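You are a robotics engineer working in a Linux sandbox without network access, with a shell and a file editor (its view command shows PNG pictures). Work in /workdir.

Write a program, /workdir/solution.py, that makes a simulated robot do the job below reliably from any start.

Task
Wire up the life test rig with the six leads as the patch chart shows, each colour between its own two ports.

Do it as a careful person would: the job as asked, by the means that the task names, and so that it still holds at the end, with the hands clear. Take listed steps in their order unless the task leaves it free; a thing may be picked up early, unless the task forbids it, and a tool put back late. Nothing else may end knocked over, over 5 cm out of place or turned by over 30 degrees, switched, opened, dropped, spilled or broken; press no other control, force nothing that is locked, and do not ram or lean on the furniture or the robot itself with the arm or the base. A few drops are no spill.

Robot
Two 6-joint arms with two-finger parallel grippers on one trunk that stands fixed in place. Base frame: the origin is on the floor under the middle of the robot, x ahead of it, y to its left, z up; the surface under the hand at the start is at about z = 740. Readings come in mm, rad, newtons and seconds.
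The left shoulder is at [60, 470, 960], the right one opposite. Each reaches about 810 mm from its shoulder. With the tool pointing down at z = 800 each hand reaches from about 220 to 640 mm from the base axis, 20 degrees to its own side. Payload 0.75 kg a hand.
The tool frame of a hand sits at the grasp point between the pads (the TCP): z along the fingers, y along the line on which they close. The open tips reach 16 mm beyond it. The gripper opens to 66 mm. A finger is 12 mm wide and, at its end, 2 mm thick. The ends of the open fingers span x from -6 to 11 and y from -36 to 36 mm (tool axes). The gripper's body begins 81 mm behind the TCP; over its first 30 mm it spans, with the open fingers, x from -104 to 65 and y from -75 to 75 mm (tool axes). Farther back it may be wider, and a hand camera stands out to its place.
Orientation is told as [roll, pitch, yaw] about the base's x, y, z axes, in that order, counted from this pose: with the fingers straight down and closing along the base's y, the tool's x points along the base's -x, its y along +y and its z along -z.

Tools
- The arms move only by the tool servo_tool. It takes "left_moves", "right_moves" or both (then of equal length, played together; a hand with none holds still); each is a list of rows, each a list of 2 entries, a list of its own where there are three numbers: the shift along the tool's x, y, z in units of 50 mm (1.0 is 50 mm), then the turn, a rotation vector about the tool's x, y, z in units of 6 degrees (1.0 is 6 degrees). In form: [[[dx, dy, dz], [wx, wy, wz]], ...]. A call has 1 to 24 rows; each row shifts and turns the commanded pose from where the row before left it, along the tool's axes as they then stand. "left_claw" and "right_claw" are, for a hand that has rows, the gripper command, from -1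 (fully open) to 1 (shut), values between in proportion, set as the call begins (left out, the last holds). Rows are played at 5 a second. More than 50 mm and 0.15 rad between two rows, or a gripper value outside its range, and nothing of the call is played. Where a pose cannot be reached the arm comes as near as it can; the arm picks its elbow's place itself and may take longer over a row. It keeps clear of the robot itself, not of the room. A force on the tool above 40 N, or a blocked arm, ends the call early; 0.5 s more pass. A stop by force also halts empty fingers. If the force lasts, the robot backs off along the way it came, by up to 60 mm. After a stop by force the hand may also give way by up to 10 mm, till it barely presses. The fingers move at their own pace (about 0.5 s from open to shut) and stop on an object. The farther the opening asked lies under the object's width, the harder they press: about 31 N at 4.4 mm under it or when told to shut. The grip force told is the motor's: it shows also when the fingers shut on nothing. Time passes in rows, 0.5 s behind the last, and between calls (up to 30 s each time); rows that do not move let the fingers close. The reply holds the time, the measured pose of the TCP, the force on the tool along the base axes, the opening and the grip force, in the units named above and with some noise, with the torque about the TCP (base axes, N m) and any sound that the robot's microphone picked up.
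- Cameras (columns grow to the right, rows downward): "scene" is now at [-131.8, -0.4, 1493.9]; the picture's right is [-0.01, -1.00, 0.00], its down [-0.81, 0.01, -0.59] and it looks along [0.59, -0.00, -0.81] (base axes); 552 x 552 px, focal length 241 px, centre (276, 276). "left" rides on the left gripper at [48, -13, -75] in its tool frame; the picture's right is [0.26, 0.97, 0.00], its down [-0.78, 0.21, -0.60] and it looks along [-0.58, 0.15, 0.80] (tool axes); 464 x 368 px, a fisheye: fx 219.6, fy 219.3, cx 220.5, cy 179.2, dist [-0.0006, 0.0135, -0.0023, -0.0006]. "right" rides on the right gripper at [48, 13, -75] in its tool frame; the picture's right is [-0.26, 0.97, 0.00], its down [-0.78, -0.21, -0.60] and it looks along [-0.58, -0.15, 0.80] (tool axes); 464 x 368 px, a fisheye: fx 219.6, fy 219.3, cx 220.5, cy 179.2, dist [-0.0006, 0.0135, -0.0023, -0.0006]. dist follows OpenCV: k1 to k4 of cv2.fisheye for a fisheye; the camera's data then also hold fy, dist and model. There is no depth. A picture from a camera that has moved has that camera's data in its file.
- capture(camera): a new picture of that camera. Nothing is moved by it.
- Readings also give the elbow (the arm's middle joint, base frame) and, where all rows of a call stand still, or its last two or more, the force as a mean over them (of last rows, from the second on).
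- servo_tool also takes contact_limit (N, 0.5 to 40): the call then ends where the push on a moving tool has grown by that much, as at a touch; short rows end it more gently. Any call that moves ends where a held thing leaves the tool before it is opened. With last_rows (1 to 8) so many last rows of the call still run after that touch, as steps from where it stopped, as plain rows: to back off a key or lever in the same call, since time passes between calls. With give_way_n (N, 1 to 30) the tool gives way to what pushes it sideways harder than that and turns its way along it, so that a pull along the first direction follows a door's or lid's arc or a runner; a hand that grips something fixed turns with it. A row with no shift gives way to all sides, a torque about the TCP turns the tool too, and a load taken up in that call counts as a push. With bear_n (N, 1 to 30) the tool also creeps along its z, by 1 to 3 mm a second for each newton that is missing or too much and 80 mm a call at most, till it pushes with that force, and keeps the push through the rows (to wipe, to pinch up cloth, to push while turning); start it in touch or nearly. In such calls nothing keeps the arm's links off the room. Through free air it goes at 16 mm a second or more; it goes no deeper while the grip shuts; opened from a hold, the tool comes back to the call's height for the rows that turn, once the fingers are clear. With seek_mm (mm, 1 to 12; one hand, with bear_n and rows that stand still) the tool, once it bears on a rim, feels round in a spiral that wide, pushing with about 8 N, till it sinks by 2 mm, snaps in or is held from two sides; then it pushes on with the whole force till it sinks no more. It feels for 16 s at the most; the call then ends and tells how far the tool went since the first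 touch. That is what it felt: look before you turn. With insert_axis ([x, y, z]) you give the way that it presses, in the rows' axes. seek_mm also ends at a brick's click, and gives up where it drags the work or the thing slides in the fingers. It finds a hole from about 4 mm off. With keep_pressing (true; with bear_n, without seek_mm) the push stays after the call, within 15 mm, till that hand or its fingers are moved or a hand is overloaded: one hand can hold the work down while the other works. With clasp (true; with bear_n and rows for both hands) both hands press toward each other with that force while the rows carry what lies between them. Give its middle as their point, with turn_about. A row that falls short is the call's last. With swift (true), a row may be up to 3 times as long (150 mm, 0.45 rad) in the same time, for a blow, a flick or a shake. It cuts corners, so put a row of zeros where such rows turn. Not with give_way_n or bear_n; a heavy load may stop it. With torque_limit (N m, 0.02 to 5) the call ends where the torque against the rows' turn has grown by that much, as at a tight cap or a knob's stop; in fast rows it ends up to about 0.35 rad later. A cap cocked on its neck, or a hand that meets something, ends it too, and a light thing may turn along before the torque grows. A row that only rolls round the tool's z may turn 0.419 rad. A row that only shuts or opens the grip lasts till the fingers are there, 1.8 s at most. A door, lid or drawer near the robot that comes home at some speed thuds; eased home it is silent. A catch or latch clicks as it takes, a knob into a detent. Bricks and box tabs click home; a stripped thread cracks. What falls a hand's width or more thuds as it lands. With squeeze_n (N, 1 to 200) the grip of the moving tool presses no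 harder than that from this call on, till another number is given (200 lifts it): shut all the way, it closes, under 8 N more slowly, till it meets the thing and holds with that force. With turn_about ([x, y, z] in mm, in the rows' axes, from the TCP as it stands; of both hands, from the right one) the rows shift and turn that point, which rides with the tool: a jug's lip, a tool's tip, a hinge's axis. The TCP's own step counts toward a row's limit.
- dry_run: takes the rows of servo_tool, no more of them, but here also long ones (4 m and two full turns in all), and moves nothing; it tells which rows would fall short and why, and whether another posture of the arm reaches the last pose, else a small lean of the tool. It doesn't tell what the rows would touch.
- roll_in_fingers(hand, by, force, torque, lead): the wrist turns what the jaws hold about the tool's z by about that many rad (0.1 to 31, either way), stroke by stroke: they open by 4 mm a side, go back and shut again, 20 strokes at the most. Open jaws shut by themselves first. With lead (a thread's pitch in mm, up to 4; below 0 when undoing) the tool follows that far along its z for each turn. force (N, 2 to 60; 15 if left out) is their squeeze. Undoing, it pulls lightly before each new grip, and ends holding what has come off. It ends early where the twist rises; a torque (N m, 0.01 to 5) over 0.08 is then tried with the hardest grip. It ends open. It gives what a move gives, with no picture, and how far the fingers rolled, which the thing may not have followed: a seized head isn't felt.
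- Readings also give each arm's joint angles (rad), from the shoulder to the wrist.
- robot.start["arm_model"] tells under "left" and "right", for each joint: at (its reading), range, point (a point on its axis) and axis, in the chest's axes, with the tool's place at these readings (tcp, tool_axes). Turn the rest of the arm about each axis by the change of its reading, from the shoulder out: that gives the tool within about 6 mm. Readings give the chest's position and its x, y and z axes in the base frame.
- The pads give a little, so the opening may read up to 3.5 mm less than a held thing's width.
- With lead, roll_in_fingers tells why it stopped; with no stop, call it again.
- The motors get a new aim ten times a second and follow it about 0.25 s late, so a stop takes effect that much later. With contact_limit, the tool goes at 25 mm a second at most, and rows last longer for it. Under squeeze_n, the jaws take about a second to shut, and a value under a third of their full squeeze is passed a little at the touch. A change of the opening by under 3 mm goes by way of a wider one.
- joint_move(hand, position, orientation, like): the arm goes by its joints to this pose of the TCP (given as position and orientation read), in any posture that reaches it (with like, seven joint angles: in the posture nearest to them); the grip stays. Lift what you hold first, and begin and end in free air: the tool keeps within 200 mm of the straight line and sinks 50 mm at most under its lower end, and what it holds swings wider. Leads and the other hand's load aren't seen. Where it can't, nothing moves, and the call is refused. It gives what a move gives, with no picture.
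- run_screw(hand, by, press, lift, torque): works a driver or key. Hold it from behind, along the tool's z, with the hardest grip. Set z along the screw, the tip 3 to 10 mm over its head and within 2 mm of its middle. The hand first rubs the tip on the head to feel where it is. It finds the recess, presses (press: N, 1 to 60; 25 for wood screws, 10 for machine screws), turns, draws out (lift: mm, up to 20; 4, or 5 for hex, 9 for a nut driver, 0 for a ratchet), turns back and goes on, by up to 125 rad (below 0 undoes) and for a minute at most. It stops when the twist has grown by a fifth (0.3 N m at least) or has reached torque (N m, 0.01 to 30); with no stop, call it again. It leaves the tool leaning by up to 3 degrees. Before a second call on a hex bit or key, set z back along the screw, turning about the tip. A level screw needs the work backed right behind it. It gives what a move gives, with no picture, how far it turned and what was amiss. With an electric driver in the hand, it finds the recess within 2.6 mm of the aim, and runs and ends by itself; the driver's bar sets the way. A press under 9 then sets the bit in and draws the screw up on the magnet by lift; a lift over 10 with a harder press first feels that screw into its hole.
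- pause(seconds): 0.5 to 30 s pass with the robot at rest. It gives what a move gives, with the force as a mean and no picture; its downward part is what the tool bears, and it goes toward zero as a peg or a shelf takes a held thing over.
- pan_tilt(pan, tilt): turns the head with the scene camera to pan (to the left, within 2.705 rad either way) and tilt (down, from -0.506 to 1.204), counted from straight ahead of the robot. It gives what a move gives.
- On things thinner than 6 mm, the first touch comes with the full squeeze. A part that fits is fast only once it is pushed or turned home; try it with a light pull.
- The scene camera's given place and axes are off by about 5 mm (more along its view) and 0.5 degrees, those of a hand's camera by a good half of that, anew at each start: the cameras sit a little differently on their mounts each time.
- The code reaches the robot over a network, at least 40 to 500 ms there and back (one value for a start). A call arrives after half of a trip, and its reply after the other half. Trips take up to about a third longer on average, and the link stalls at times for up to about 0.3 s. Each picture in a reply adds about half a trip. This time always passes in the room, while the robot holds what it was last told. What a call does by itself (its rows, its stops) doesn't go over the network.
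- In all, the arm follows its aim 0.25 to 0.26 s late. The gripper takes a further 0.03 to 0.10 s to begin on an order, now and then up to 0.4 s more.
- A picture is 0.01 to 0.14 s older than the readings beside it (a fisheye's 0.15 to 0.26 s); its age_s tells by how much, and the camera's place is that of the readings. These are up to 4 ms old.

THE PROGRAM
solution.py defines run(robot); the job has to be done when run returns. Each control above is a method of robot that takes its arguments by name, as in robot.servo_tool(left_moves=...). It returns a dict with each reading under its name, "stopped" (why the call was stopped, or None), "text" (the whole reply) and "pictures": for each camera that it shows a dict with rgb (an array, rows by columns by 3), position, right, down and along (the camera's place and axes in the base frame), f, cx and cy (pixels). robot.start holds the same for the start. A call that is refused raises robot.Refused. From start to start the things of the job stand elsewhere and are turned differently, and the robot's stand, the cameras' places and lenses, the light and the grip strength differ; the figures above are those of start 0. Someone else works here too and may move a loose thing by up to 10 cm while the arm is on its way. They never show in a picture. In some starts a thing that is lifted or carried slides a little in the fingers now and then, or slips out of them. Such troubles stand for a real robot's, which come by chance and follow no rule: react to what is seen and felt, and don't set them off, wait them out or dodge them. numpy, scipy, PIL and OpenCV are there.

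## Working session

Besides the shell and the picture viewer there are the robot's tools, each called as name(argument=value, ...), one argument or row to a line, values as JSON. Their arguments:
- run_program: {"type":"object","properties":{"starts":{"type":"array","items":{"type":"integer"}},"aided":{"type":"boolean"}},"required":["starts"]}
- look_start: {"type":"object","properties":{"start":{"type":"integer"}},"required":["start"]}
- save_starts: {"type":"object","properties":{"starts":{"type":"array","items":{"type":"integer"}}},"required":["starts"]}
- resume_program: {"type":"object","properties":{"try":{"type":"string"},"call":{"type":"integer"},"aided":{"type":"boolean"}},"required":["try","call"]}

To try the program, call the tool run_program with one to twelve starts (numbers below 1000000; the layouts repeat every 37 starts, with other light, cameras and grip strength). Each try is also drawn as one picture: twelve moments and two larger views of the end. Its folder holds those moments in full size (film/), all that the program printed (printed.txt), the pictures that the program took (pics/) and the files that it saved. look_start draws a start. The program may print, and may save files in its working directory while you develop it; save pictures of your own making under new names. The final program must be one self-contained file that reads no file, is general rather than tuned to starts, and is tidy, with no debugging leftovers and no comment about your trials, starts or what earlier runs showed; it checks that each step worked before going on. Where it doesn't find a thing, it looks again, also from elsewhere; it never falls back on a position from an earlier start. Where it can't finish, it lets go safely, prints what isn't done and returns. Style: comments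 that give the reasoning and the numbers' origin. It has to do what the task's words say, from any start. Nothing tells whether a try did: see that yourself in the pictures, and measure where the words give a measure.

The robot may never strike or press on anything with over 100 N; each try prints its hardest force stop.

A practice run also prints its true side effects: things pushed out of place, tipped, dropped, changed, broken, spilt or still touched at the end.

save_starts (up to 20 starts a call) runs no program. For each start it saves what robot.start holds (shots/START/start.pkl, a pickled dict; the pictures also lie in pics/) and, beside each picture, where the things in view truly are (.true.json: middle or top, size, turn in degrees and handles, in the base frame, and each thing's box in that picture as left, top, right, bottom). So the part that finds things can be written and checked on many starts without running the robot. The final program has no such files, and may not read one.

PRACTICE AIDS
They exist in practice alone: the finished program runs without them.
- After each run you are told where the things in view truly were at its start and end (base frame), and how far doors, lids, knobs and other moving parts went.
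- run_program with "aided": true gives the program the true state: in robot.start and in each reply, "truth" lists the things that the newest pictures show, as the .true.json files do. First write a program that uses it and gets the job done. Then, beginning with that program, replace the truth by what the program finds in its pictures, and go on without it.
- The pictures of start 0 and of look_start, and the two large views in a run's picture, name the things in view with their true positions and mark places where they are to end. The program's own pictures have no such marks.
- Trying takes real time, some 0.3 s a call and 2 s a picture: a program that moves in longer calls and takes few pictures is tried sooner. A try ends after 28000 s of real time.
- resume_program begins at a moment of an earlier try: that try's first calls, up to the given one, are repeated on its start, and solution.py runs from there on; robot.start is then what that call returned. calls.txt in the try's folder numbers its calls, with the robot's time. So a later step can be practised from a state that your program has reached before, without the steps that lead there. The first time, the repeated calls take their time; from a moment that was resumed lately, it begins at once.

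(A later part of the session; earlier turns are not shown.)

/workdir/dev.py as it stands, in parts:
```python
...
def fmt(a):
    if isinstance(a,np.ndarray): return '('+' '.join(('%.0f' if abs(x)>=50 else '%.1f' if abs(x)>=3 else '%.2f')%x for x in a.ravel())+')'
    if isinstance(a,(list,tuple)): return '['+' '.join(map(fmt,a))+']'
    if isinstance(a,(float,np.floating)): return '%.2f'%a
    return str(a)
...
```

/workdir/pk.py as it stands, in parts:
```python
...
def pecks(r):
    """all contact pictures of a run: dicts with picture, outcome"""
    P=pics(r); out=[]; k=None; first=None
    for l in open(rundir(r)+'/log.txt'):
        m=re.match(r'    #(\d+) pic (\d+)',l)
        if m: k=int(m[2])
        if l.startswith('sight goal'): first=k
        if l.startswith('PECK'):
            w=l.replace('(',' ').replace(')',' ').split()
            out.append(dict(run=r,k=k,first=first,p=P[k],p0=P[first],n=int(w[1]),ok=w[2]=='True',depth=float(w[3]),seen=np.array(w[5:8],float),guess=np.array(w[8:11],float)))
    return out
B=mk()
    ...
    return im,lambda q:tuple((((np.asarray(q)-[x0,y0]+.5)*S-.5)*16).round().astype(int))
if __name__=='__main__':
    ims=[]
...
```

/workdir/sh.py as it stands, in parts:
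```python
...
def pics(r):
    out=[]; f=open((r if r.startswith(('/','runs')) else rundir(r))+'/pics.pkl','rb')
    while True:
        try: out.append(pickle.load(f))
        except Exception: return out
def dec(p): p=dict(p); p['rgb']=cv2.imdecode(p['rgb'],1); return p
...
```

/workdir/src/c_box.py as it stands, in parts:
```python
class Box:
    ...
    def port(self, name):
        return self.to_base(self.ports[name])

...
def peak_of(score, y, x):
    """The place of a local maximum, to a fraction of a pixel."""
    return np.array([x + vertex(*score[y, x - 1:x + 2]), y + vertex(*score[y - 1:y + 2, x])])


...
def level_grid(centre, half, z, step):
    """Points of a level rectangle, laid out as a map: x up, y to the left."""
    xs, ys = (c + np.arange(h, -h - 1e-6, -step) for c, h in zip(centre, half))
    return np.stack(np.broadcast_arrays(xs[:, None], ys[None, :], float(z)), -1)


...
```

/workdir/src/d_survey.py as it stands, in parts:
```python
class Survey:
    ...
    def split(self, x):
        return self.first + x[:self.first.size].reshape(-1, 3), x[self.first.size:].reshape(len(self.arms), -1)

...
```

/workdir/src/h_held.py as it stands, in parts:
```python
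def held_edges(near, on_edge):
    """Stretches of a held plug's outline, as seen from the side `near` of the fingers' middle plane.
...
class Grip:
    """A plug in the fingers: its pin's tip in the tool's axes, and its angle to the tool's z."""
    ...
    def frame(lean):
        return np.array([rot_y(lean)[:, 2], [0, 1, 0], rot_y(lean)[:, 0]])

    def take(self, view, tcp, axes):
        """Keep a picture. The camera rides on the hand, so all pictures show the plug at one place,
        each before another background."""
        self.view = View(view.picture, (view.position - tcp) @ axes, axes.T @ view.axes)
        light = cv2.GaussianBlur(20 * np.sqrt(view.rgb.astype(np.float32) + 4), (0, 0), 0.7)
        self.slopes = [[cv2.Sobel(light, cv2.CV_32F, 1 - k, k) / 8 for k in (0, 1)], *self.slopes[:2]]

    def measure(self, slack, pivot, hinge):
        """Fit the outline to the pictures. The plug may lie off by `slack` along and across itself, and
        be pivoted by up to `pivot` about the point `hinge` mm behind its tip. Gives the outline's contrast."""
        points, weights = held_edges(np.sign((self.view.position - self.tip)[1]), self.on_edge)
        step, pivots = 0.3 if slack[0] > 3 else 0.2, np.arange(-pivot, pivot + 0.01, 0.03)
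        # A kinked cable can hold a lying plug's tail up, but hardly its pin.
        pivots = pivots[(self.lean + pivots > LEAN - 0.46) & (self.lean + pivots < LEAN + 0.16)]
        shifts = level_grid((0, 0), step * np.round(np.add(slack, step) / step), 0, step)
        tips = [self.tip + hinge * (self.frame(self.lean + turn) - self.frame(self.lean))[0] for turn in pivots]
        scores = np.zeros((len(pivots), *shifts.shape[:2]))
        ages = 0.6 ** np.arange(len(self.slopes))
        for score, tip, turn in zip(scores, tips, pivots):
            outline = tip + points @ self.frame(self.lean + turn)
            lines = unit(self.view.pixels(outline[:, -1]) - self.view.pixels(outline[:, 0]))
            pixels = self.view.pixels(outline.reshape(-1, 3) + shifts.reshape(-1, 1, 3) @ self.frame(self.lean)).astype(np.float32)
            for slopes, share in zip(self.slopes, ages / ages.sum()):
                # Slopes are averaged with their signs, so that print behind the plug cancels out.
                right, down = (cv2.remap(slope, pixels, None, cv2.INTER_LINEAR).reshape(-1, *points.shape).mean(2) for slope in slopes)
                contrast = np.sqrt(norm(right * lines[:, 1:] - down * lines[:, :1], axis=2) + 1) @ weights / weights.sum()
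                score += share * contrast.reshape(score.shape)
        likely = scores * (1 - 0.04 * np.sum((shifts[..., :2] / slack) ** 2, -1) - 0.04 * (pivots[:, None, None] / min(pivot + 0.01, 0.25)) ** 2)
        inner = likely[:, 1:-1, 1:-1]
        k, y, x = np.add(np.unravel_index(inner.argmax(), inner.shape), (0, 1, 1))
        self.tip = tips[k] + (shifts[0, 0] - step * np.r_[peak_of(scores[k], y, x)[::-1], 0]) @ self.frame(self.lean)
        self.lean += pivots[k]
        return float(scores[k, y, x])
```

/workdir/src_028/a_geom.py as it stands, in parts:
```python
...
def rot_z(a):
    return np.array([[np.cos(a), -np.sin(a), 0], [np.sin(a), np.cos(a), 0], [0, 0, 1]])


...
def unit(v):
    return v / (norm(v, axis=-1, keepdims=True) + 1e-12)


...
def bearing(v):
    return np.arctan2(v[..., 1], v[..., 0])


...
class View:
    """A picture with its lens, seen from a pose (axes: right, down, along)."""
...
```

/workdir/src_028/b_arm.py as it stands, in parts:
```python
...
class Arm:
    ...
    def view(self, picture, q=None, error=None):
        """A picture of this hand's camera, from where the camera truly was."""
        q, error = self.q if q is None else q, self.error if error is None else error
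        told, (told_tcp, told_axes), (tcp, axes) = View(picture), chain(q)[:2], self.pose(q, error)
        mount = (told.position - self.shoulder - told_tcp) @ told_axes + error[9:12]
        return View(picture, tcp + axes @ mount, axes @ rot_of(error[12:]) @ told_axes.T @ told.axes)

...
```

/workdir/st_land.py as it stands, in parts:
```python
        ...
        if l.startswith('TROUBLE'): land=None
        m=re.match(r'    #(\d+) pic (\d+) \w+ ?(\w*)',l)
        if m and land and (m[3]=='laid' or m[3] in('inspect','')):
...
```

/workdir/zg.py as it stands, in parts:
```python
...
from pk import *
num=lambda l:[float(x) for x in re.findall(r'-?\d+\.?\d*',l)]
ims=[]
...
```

View /workdir/v/a.png

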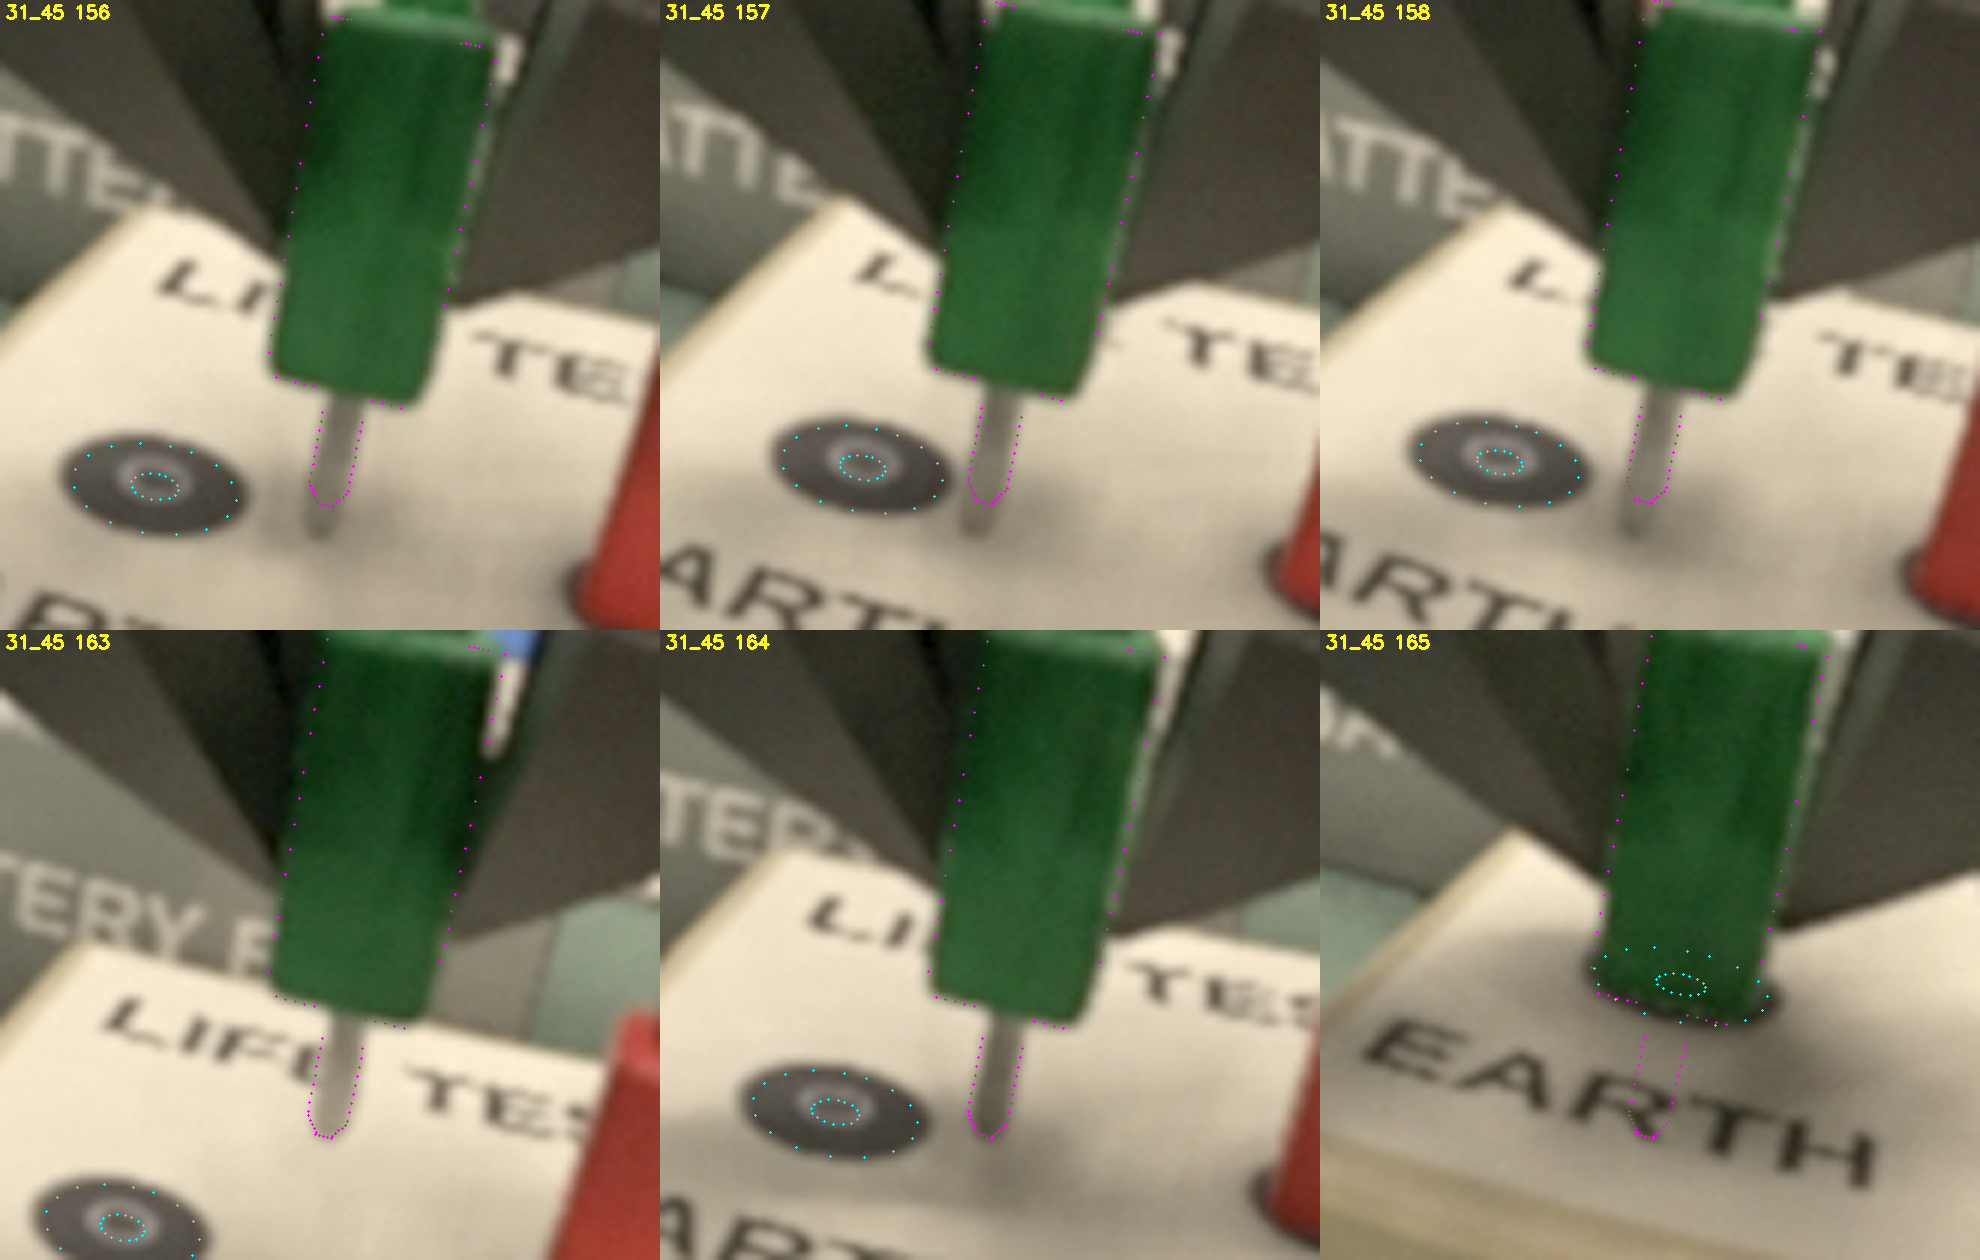

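```bash
cd /workdir && python - <<'EOF'
import re
s=open('src/h_held.py').read()
old=s[s.index('    def measure(self, slack, pivot, hinge):'):]
new='''    def measure(self, slack, pivot, hinge, ways=None):
        """Fit the outline to the pictures. The plug may lie off by `slack` along and across itself (or along two
        other `ways`), and be pivoted by up to `pivot` about the point `hinge` mm behind its tip."""
        ways = self.frame(self.lean)[:2] if ways is None else ways
        points, weights = held_edges(np.sign((self.view.position - self.tip)[1]), self.on_edge)
        step, pivots = 0.3 if slack[0] > 3 else 0.2, np.arange(-pivot, pivot + 0.01, 0.03)
        # A kinked cable can hold a lying plug's tail up, but hardly its pin.
        pivots = pivots[(self.lean + pivots > LEAN - 0.46) & (self.lean + pivots < LEAN + 0.16)]
        shifts = level_grid((0, 0), step * np.round(np.add(slack, step) / step), 0, step)[..., :2]
        tips = [self.tip + hinge * (self.frame(self.lean + turn) - self.frame(self.lean))[0] for turn in pivots]
        scores = np.zeros((len(pivots), *shifts.shape[:2]))
        ages = 0.6 ** np.arange(len(self.slopes))
        for score, tip, turn in zip(scores, tips, pivots):
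            outline = tip + points @ self.frame(self.lean + turn)
            lines = unit(self.view.pixels(outline[:, -1]) - self.view.pixels(outline[:, 0]))
            pixels = self.view.pixels(outline.reshape(-1, 3) + shifts.reshape(-1, 1, 2) @ ways).astype(np.float32)
            for slopes, share in zip(self.slopes, ages / ages.sum()):
                # Slopes are averaged with their signs, so that print behind the plug cancels out.
                right, down = (cv2.remap(slope, pixels, None, cv2.INTER_LINEAR).reshape(-1, *points.shape).mean(2) for slope in slopes)
                contrast = np.sqrt(norm(right * lines[:, 1:] - down * lines[:, :1], axis=2) + 1) @ weights / weights.sum()
                score += share * contrast.reshape(score.shape)
        likely = scores * (1 - 0.04 * np.sum((shifts / slack) ** 2, -1) - 0.04 * (pivots[:, None, None] / (pivot + 0.01)) ** 2)
        inner = likely[:, 1:-1, 1:-1]
        k, y, x = np.add(np.unravel_index(inner.argmax(), inner.shape), (0, 1, 1))
        self.tip = tips[k] + (shifts[0, 0] - step * peak_of(scores[k], y, x)[::-1]) @ ways
        self.lean += pivots[k]
        self.scores = scores  # DEV
        return float(scores[k, y, x])
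'''
open('src/h_held.py','w').write(s.replace(old,new))
EOF
cat > t_feel.py <<'EOF'
from pk import *
num=lambda l:[float(x) for x in re.findall(r'-?\d+\.?\d*',l)]
def cases(run):
  for d in sorted(glob.glob(f'runs/{run:03d}_*')):
    r=f'{run}_'+d.split('start')[1]; P=pics(r); hist=[]; c=None
    for l in open(d+'/log.txt'):
        m=re.match(r'    #(\d+) pic (\d+) \w+ ?(\w*)',l)
        if m:
            k=int(m[2])
            if m[3]=='grip': hist=[]
            if P[k]['extra']: hist.append(k)
        if l.startswith('sight goal'):
            f=num(l)
            if c is not None and 'old' not in c: c['old']=f
        if l.startswith('FEEL'):
            if c: yield c
            c=dict(r=r,P=[P[i] for i in hist[-3:]],k=k,pre=f,far=num(l)[0],seat=None,miss=[]); pushes=[]
        if l.startswith('  push') and c: pushes.append(num(l))
        if l.startswith('PECK') and c:
            if 'True' in l: c['seat']=min(pushes,key=lambda p:abs(p[3]+6))[1:3]
            else: c['miss'].append(pushes[-1][1:4])
            pushes=[]
    if c: yield c
def load(c):
    p=c['P'][-1]; f=c['pre']; g=Grip(f[3:6],f[6]+LEAN)
    for q in c['P']: g.take(View(dec(q),*q['view']),*q['pose'])
    w=p['job'].split(); box=[b for b in B if b.name==w[3]][0]; box.pose=p['boxes'][B.index(box)]
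    return g,box.port(w[4])+f[:3],*p['pose']
if __name__=='__main__':
  E=[]
  for c in cases(31):
    g,goal,tcp,axes=load(c); tip=lambda:tcp+axes@g.tip; eye=tcp+axes@g.view.position; R=rot_z(bearing(axes[:,2]))
    g.tip+=(g.tip-g.view.position)*(goal-tip())[2]/(tip()-eye)[2]
    t=time.time(); s=g.measure((7,1.2),0.42,0,(axes.T@rot_z(bearing(tip()-eye))).T[:2])
    d=(axes@(g.tip-c['old'][3:6]))@R
    prof=g.scores.max((1,2))
    print(c['r'],c['k'],'far %.1f'%c['far'],'lean old %.2f new %.2f'%(c['old'][6],g.lean-LEAN),'score %.2f %.2f'%(c['old'][7],s),'d',fmt(d),'seat',c['seat'],len(c['miss']))
    if c['seat']: E.append([*c['seat'],*(c['seat']+d[:2])])
  E=np.array(E); print(E.mean(0),E.std(0))
EOF
python t_feel.py
```

```text
31_39 26 far -0.8 lean old -0.23 new -0.23 score 5.94 5.94 d (0.39 0.05 -0.24) seat [0.09, 0.28] 0
31_39 35 far -1.3 lean old 0.06 new 0.03 score 6.24 6.23 d (-0.01 -0.04 0.22) seat [0.46, -0.12] 0
31_39 44 far 0.4 lean old -0.00 new -0.00 score 5.20 5.20 d (0.12 -0.04 -0.00) seat [0.05, -0.07] 0
31_39 53 far -1.2 lean old -0.06 new -0.06 score 5.51 5.52 d (-0.24 0.05 0.11) seat [-0.48, 0.22] 0
31_39 72 far -0.6 lean old 0.03 new 0.03 score 5.06 5.05 d (0.02 0.02 0.12) seat [-1.29, 0.4] 1
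31_39 78 far 0.4 lean old 0.03 new 0.03 score 5.57 5.57 d (0.17 -0.01 -0.02) seat [-0.35, 0.19] 0
31_39 97 far 0.1 lean old -0.02 new -0.02 score 5.17 5.19 d (0.43 -0.07 -0.04) seat [-1.2, 0.07] 0
31_39 103 far 1.6 lean old 0.04 new 0.04 score 5.37 5.36 d (-0.04 0.02 0.09) seat [-0.72, 0.07] 0
31_39 132 far -3.2 lean old 0.04 new 0.04 score 5.95 5.97 d (-0.41 -0.02 0.08) seat [-1.07, -0.01] 0
31_39 141 far -0.7 lean old -0.02 new -0.02 score 4.98 4.99 d (0.26 0.03 -0.12) seat [0.52, 0.48] 0
31_39 160 far 0.4 lean old -0.00 new -0.00 score 5.19 5.19 d (-0.03 0.01 -0.05) seat [-0.91, 0.73] 0
31_39 172 far 0.9 lean old 0.04 new 0.04 score 4.78 4.79 d (-0.30 -0.05 -0.07) seat None 3
31_39 173 far 1.3 lean old 0.07 new 0.07 score 5.12 5.12 d (-0.07 0.02 -0.12) seat None 1
31_39 175 far 0.5 lean old 0.07 new 0.10 score 4.87 4.82 d (-0.28 0.03 -0.40) seat None 2
31_39 177 far -2.0 lean old 0.07 new 0.07 score 5.35 5.35 d (-0.08 0.01 -0.09) seat None 1
31_39 183 far 0.5 lean old 0.01 new 0.01 score 5.35 5.35 d (-0.13 -0.01 -0.03) seat None 2
31_39 185 far 1.6 lean old -0.02 new 0.01 score 5.32 5.31 d (-0.56 -0.05 -0.11) seat None 2
31_41 26 far -0.0 lean old -0.01 new -0.01 score 6.35 6.36 d (-0.00 0.00 0.01) seat [-0.17, 0.07] 0
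31_41 39 far -1.0 lean old 0.02 new 0.02 score 6.87 6.81 d (-0.15 -0.03 0.18) seat [-0.92, -0.01] 0
31_41 65 far 2.5 lean old -0.01 new -0.01 score 4.68 4.70 d (0.40 -0.07 -0.19) seat [-0.14, 0.91] 0
31_41 75 far -0.0 lean old -0.06 new -0.06 score 4.64 4.64 d (-0.02 -0.01 0.04) seat [0.42, 0.4] 0
31_41 94 far -1.6 lean old -0.11 new -0.11 score 5.25 5.26 d (0.18 -0.02 -0.12) seat [-0.39, 0.26] 0
31_41 100 far -1.4 lean old 0.10 new 0.10 score 4.74 4.75 d (0.07 0.01 0.00) seat [-1.43, 0.37] 0
31_41 119 far 0.5 lean old 0.07 new 0.07 score 5.16 5.17 d (0.15 -0.04 -0.04) seat [-0.54, 0.66] 1
31_41 130 far 1.5 lean old 0.05 new 0.02 score 5.13 5.13 d (0.48 -0.02 0.16) seat [-0.86, 0.45] 0
31_41 139 far -0.2 lean old 0.00 new -0.00 score 6.09 6.08 d (-0.03 0.00 0.04) seat [-0.46, -0.25] 0
31_41 148 far -1.4 lean old 0.09 new 0.12 score 5.28 5.32 d (-0.77 -0.02 0.13) seat [-0.32, 0.22] 0
31_41 167 far 0.5 lean old -0.01 new 0.02 score 5.52 5.53 d (-0.53 -0.11 -0.13) seat [-0.27, 0.0] 0
31_41 173 far 0.4 lean old 0.04 new 0.04 score 5.52 5.53 d (0.22 0.04 -0.07) seat [-0.89, 0.58] 0
31_44 21 far -2.0 lean old 0.06 new 0.06 score 6.97 6.96 d (-0.01 -0.01 0.11) seat [-0.68, 0.26] 0
31_44 30 far 1.2 lean old 0.00 new -0.00 score 6.64 6.65 d (0.12 -0.00 0.08) seat [-0.85, 0.18] 0
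31_44 39 far -2.7 lean old -0.01 new 0.02 score 4.80 4.82 d (-0.01 -0.04 -0.15) seat [-0.51, 0.23] 0
31_44 45 far -2.3 lean old 0.06 new 0.03 score 5.50 5.49 d (-0.02 0.11 0.33) seat [-1.95, 0.05] 0
31_44 150 far -0.6 lean old -0.09 new -0.09 score 6.22 6.22 d (-0.07 0.02 0.09) seat [-0.96, 0.43] 0
31_44 161 far -1.6 lean old 0.03 new -0.00 score 5.57 5.57 d (0.09 0.05 0.12) seat [-1.07, 0.1] 0
31_44 170 far 0.9 lean old 0.00 new -0.00 score 6.28 6.31 d (-0.30 -0.05 0.09) seat [-0.37, 0.05] 0
31_44 176 far 1.3 lean old -0.00 new -0.00 score 6.08 6.08 d (-0.17 -0.04 0.01) seat [0.03, 0.07] 0
31_45 26 far 0.4 lean old -0.03 new -0.03 score 5.89 5.91 d (0.26 0.03 -0.09) seat [-0.2, 0.76] 0
31_45 35 far 1.8 lean old -0.05 new -0.05 score 6.00 6.00 d (0.05 0.01 -0.00) seat [0.6, 0.27] 0
31_45 49 far -0.1 lean old -0.15 new -0.15 score 5.46 5.45 d (0.09 0.03 0.04) seat [-0.64, 0.07] 0
31_45 59 far -0.2 lean old 0.03 new 0.03 score 4.95 4.90 d (-0.39 0.04 0.17) seat [-0.85, 0.33] 0
31_45 73 far -1.8 lean old -0.06 new -0.09 score 5.22 5.18 d (0.23 -0.02 0.17) seat [-1.47, 0.38] 0
31_45 79 far -0.2 lean old 0.01 new 0.01 score 6.04 6.04 d (-0.03 0.00 0.06) seat [-0.17, -0.46] 0
31_45 99 far -1.2 lean old -0.09 new -0.12 score 4.71 4.71 d (0.54 0.10 0.04) seat [0.97, 0.39] 0
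31_45 105 far 0.6 lean old 0.04 new 0.04 score 5.21 5.24 d (0.40 -0.06 -0.08) seat [-0.38, 0.15] 0
31_45 114 far 0.4 lean old -0.02 new -0.02 score 5.35 5.36 d (0.33 0.03 -0.06) seat [-0.48, -0.17] 0
31_45 120 far 0.8 lean old -0.06 new -0.06 score 5.42 5.44 d (0.38 0.04 -0.13) seat [0.26, 0.93] 0
31_45 149 far 0.2 lean old -0.06 new -0.09 score 5.12 5.10 d (0.02 -0.01 0.26) seat [-0.37, 0.37] 0
31_45 156 far 3.0 lean old -0.21 new -0.21 score 5.02 5.02 d (0.07 -0.01 0.00) seat None 3
31_45 157 far -0.9 lean old -0.18 new -0.18 score 5.14 5.15 d (-0.22 -0.02 0.10) seat None 3
31_45 158 far -0.0 lean old -0.18 new -0.18 score 5.12 5.12 d (0.08 -0.00 -0.04) seat None 2
31_45 164 far 0.6 lean old -0.16 new -0.16 score 5.18 5.19 d (0.19 0.01 -0.06) seat [-0.25, 0.97] 0
[-0.47  0.26 -0.42  0.26] [0.59 0.31 0.69 0.32]
```

```bash
cd /workdir && python zg.py 31_45 155 156 149 120 31_39 172 160
```

```text
(no output)
```

View /workdir/v/a.png

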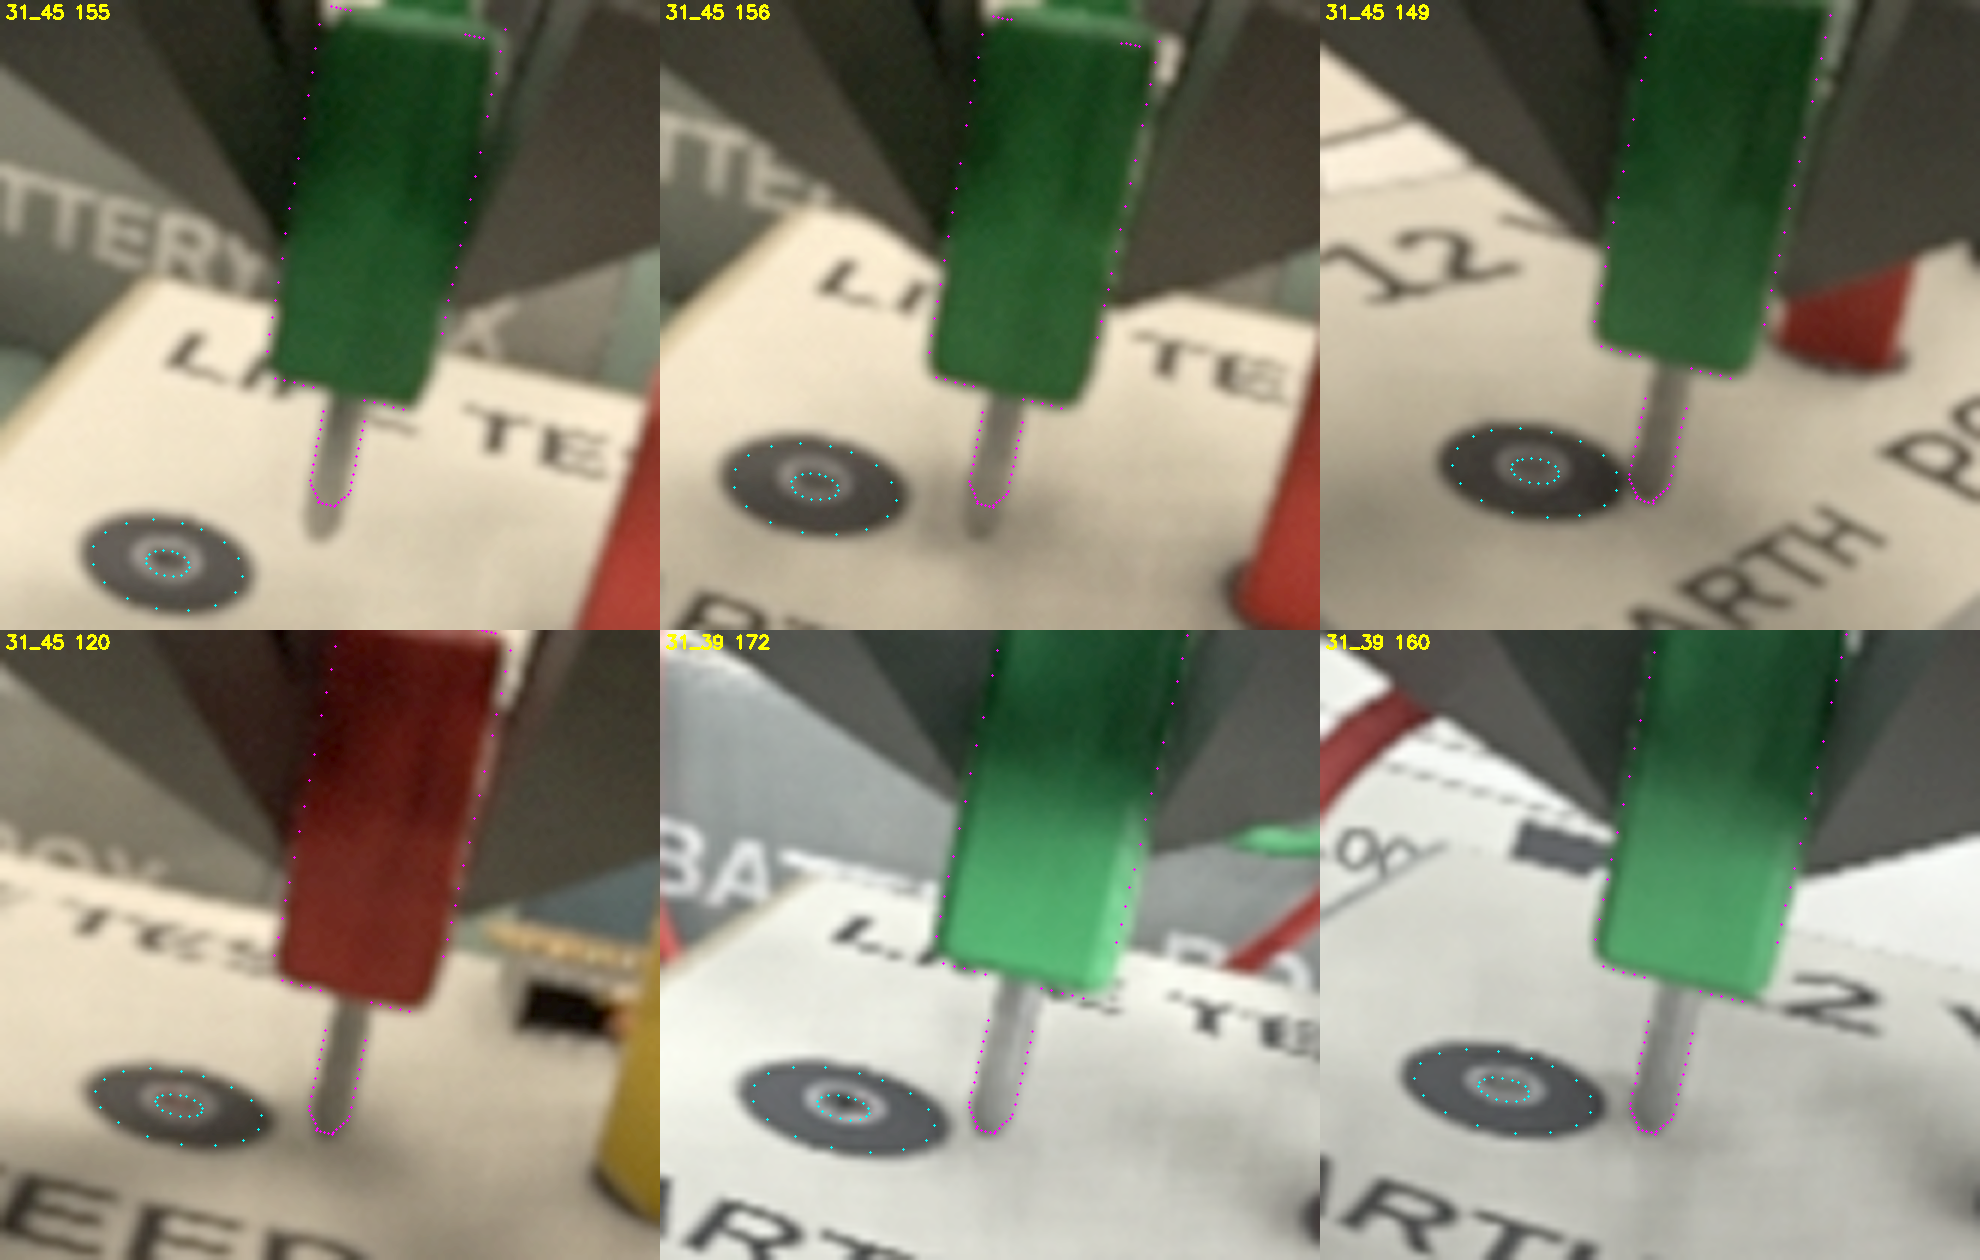

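```bash
cd /workdir && cat > t_feel2.py <<'EOF'
from t_feel import *
for c in cases(31):
    if (c['r'],c['k']) not in (('31_45',156),('31_45',164),('31_45',120),('31_39',26)): continue
    for sel in ([0],[1],[2],[0,1,2]):
        cc=dict(c,P=[c['P'][i] for i in sel]); g,goal,tcp,axes=load(cc)
        g.tip+=20*(g.frame(LEAN)-g.frame(g.lean))[0]; g.lean=LEAN; t0=g.tip.copy()
        g.measure((6,1.5),0.42,20)
        pv=np.arange(-.42,.43,.03); pv=pv[pv<.16]
        print(c['r'],c['k'],sel,'%.2f'%(g.lean-LEAN),fmt(g.tip),' '.join('%.2f'%x for x in g.scores.max((1,2))[4:]))
print(pv[4:])
EOF
python t_feel2.py
```

```text
31_39 26 [0] -0.24 (24.5 -1.08 31.3) 3.50 3.56 3.65 3.64 3.53 3.45 3.35 3.31 3.27 3.20 3.20 3.16 3.14 3.13 3.10 3.08
31_39 26 [1] -0.21 (25.1 -2.07 31.0) 6.18 6.39 6.61 6.68 6.53 6.18 5.76 5.49 5.30 5.17 5.08 5.00 4.96 4.90 4.85 4.74
31_39 26 [2] -0.21 (25.2 -1.78 31.1) 5.72 6.00 6.25 6.35 6.24 5.97 5.61 5.37 5.23 5.09 5.03 4.94 4.89 4.84 4.74 4.64
31_39 26 [0, 1, 2] -0.21 (25.3 -1.79 31.1) 5.46 5.68 5.87 5.94 5.82 5.57 5.22 5.01 4.85 4.76 4.68 4.61 4.57 4.53 4.44 4.37
31_45 120 [0] -0.09 (25.4 -0.99 29.6) 4.29 4.33 4.33 4.26 4.19 4.22 4.29 4.31 4.29 4.23 4.13 4.02 3.96 3.87 3.79 3.72
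31_45 120 [1] -0.06 (25.0 -0.29 28.6) 5.03 5.15 5.30 5.42 5.53 5.58 5.54 5.51 5.55 5.54 5.46 5.32 5.12 4.90 4.65 4.45
31_45 120 [2] -0.06 (24.7 -0.37 28.3) 5.66 5.66 5.66 5.72 5.74 5.71 5.72 5.80 5.84 5.79 5.71 5.60 5.44 5.33 5.21 5.15
31_45 120 [0, 1, 2] -0.06 (24.7 -0.37 28.3) 5.19 5.20 5.22 5.24 5.26 5.28 5.31 5.37 5.39 5.35 5.26 5.15 5.01 4.84 4.71 4.60
31_45 156 [0] -0.24 (24.1 -0.87 30.8) 3.89 3.97 3.97 3.94 3.87 3.79 3.69 3.63 3.59 3.54 3.51 3.45 3.40 3.33 3.29 3.25
31_45 156 [1] -0.03 (26.4 -0.27 27.3) 5.36 5.38 5.36 5.33 5.31 5.34 5.37 5.42 5.51 5.55 5.52 5.42 5.30 5.13 4.90 4.72
31_45 156 [2] -0.00 (26.7 -0.30 26.7) 5.07 5.02 5.02 4.96 4.93 4.89 4.83 4.88 4.96 5.00 5.02 4.98 4.88 4.76 4.67 4.58
31_45 156 [0, 1, 2] -0.24 (22.7 -0.02 29.7) 4.93 4.93 4.93 4.89 4.85 4.81 4.78 4.80 4.83 4.83 4.82 4.76 4.65 4.53 4.42 4.32
31_45 164 [0] -0.27 (22.1 0.07 30.9) 3.44 3.44 3.39 3.35 3.37 3.33 3.25 3.18 3.13 3.08 3.04 3.01 2.98 2.96 2.93 2.90
31_45 164 [1] -0.18 (22.7 -0.12 29.2) 5.37 5.38 5.39 5.45 5.48 5.46 5.37 5.23 5.02 4.83 4.65 4.50 4.38 4.26 4.22 4.22
31_45 164 [2] -0.15 (23.3 0.04 28.9) 5.64 5.60 5.58 5.69 5.75 5.75 5.66 5.51 5.32 5.09 4.89 4.69 4.62 4.61 4.57 4.54
31_45 164 [0, 1, 2] -0.18 (22.9 0.07 29.3) 5.11 5.10 5.08 5.14 5.18 5.16 5.07 4.96 4.78 4.59 4.42 4.28 4.20 4.14 4.07 4.05
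[-0.3  -0.27 -0.24 -0.21 -0.18 -0.15 -0.12 -0.09 -0.06 -0.03 -0.    0.03  0.06  0.09  0.12  0.15]
```

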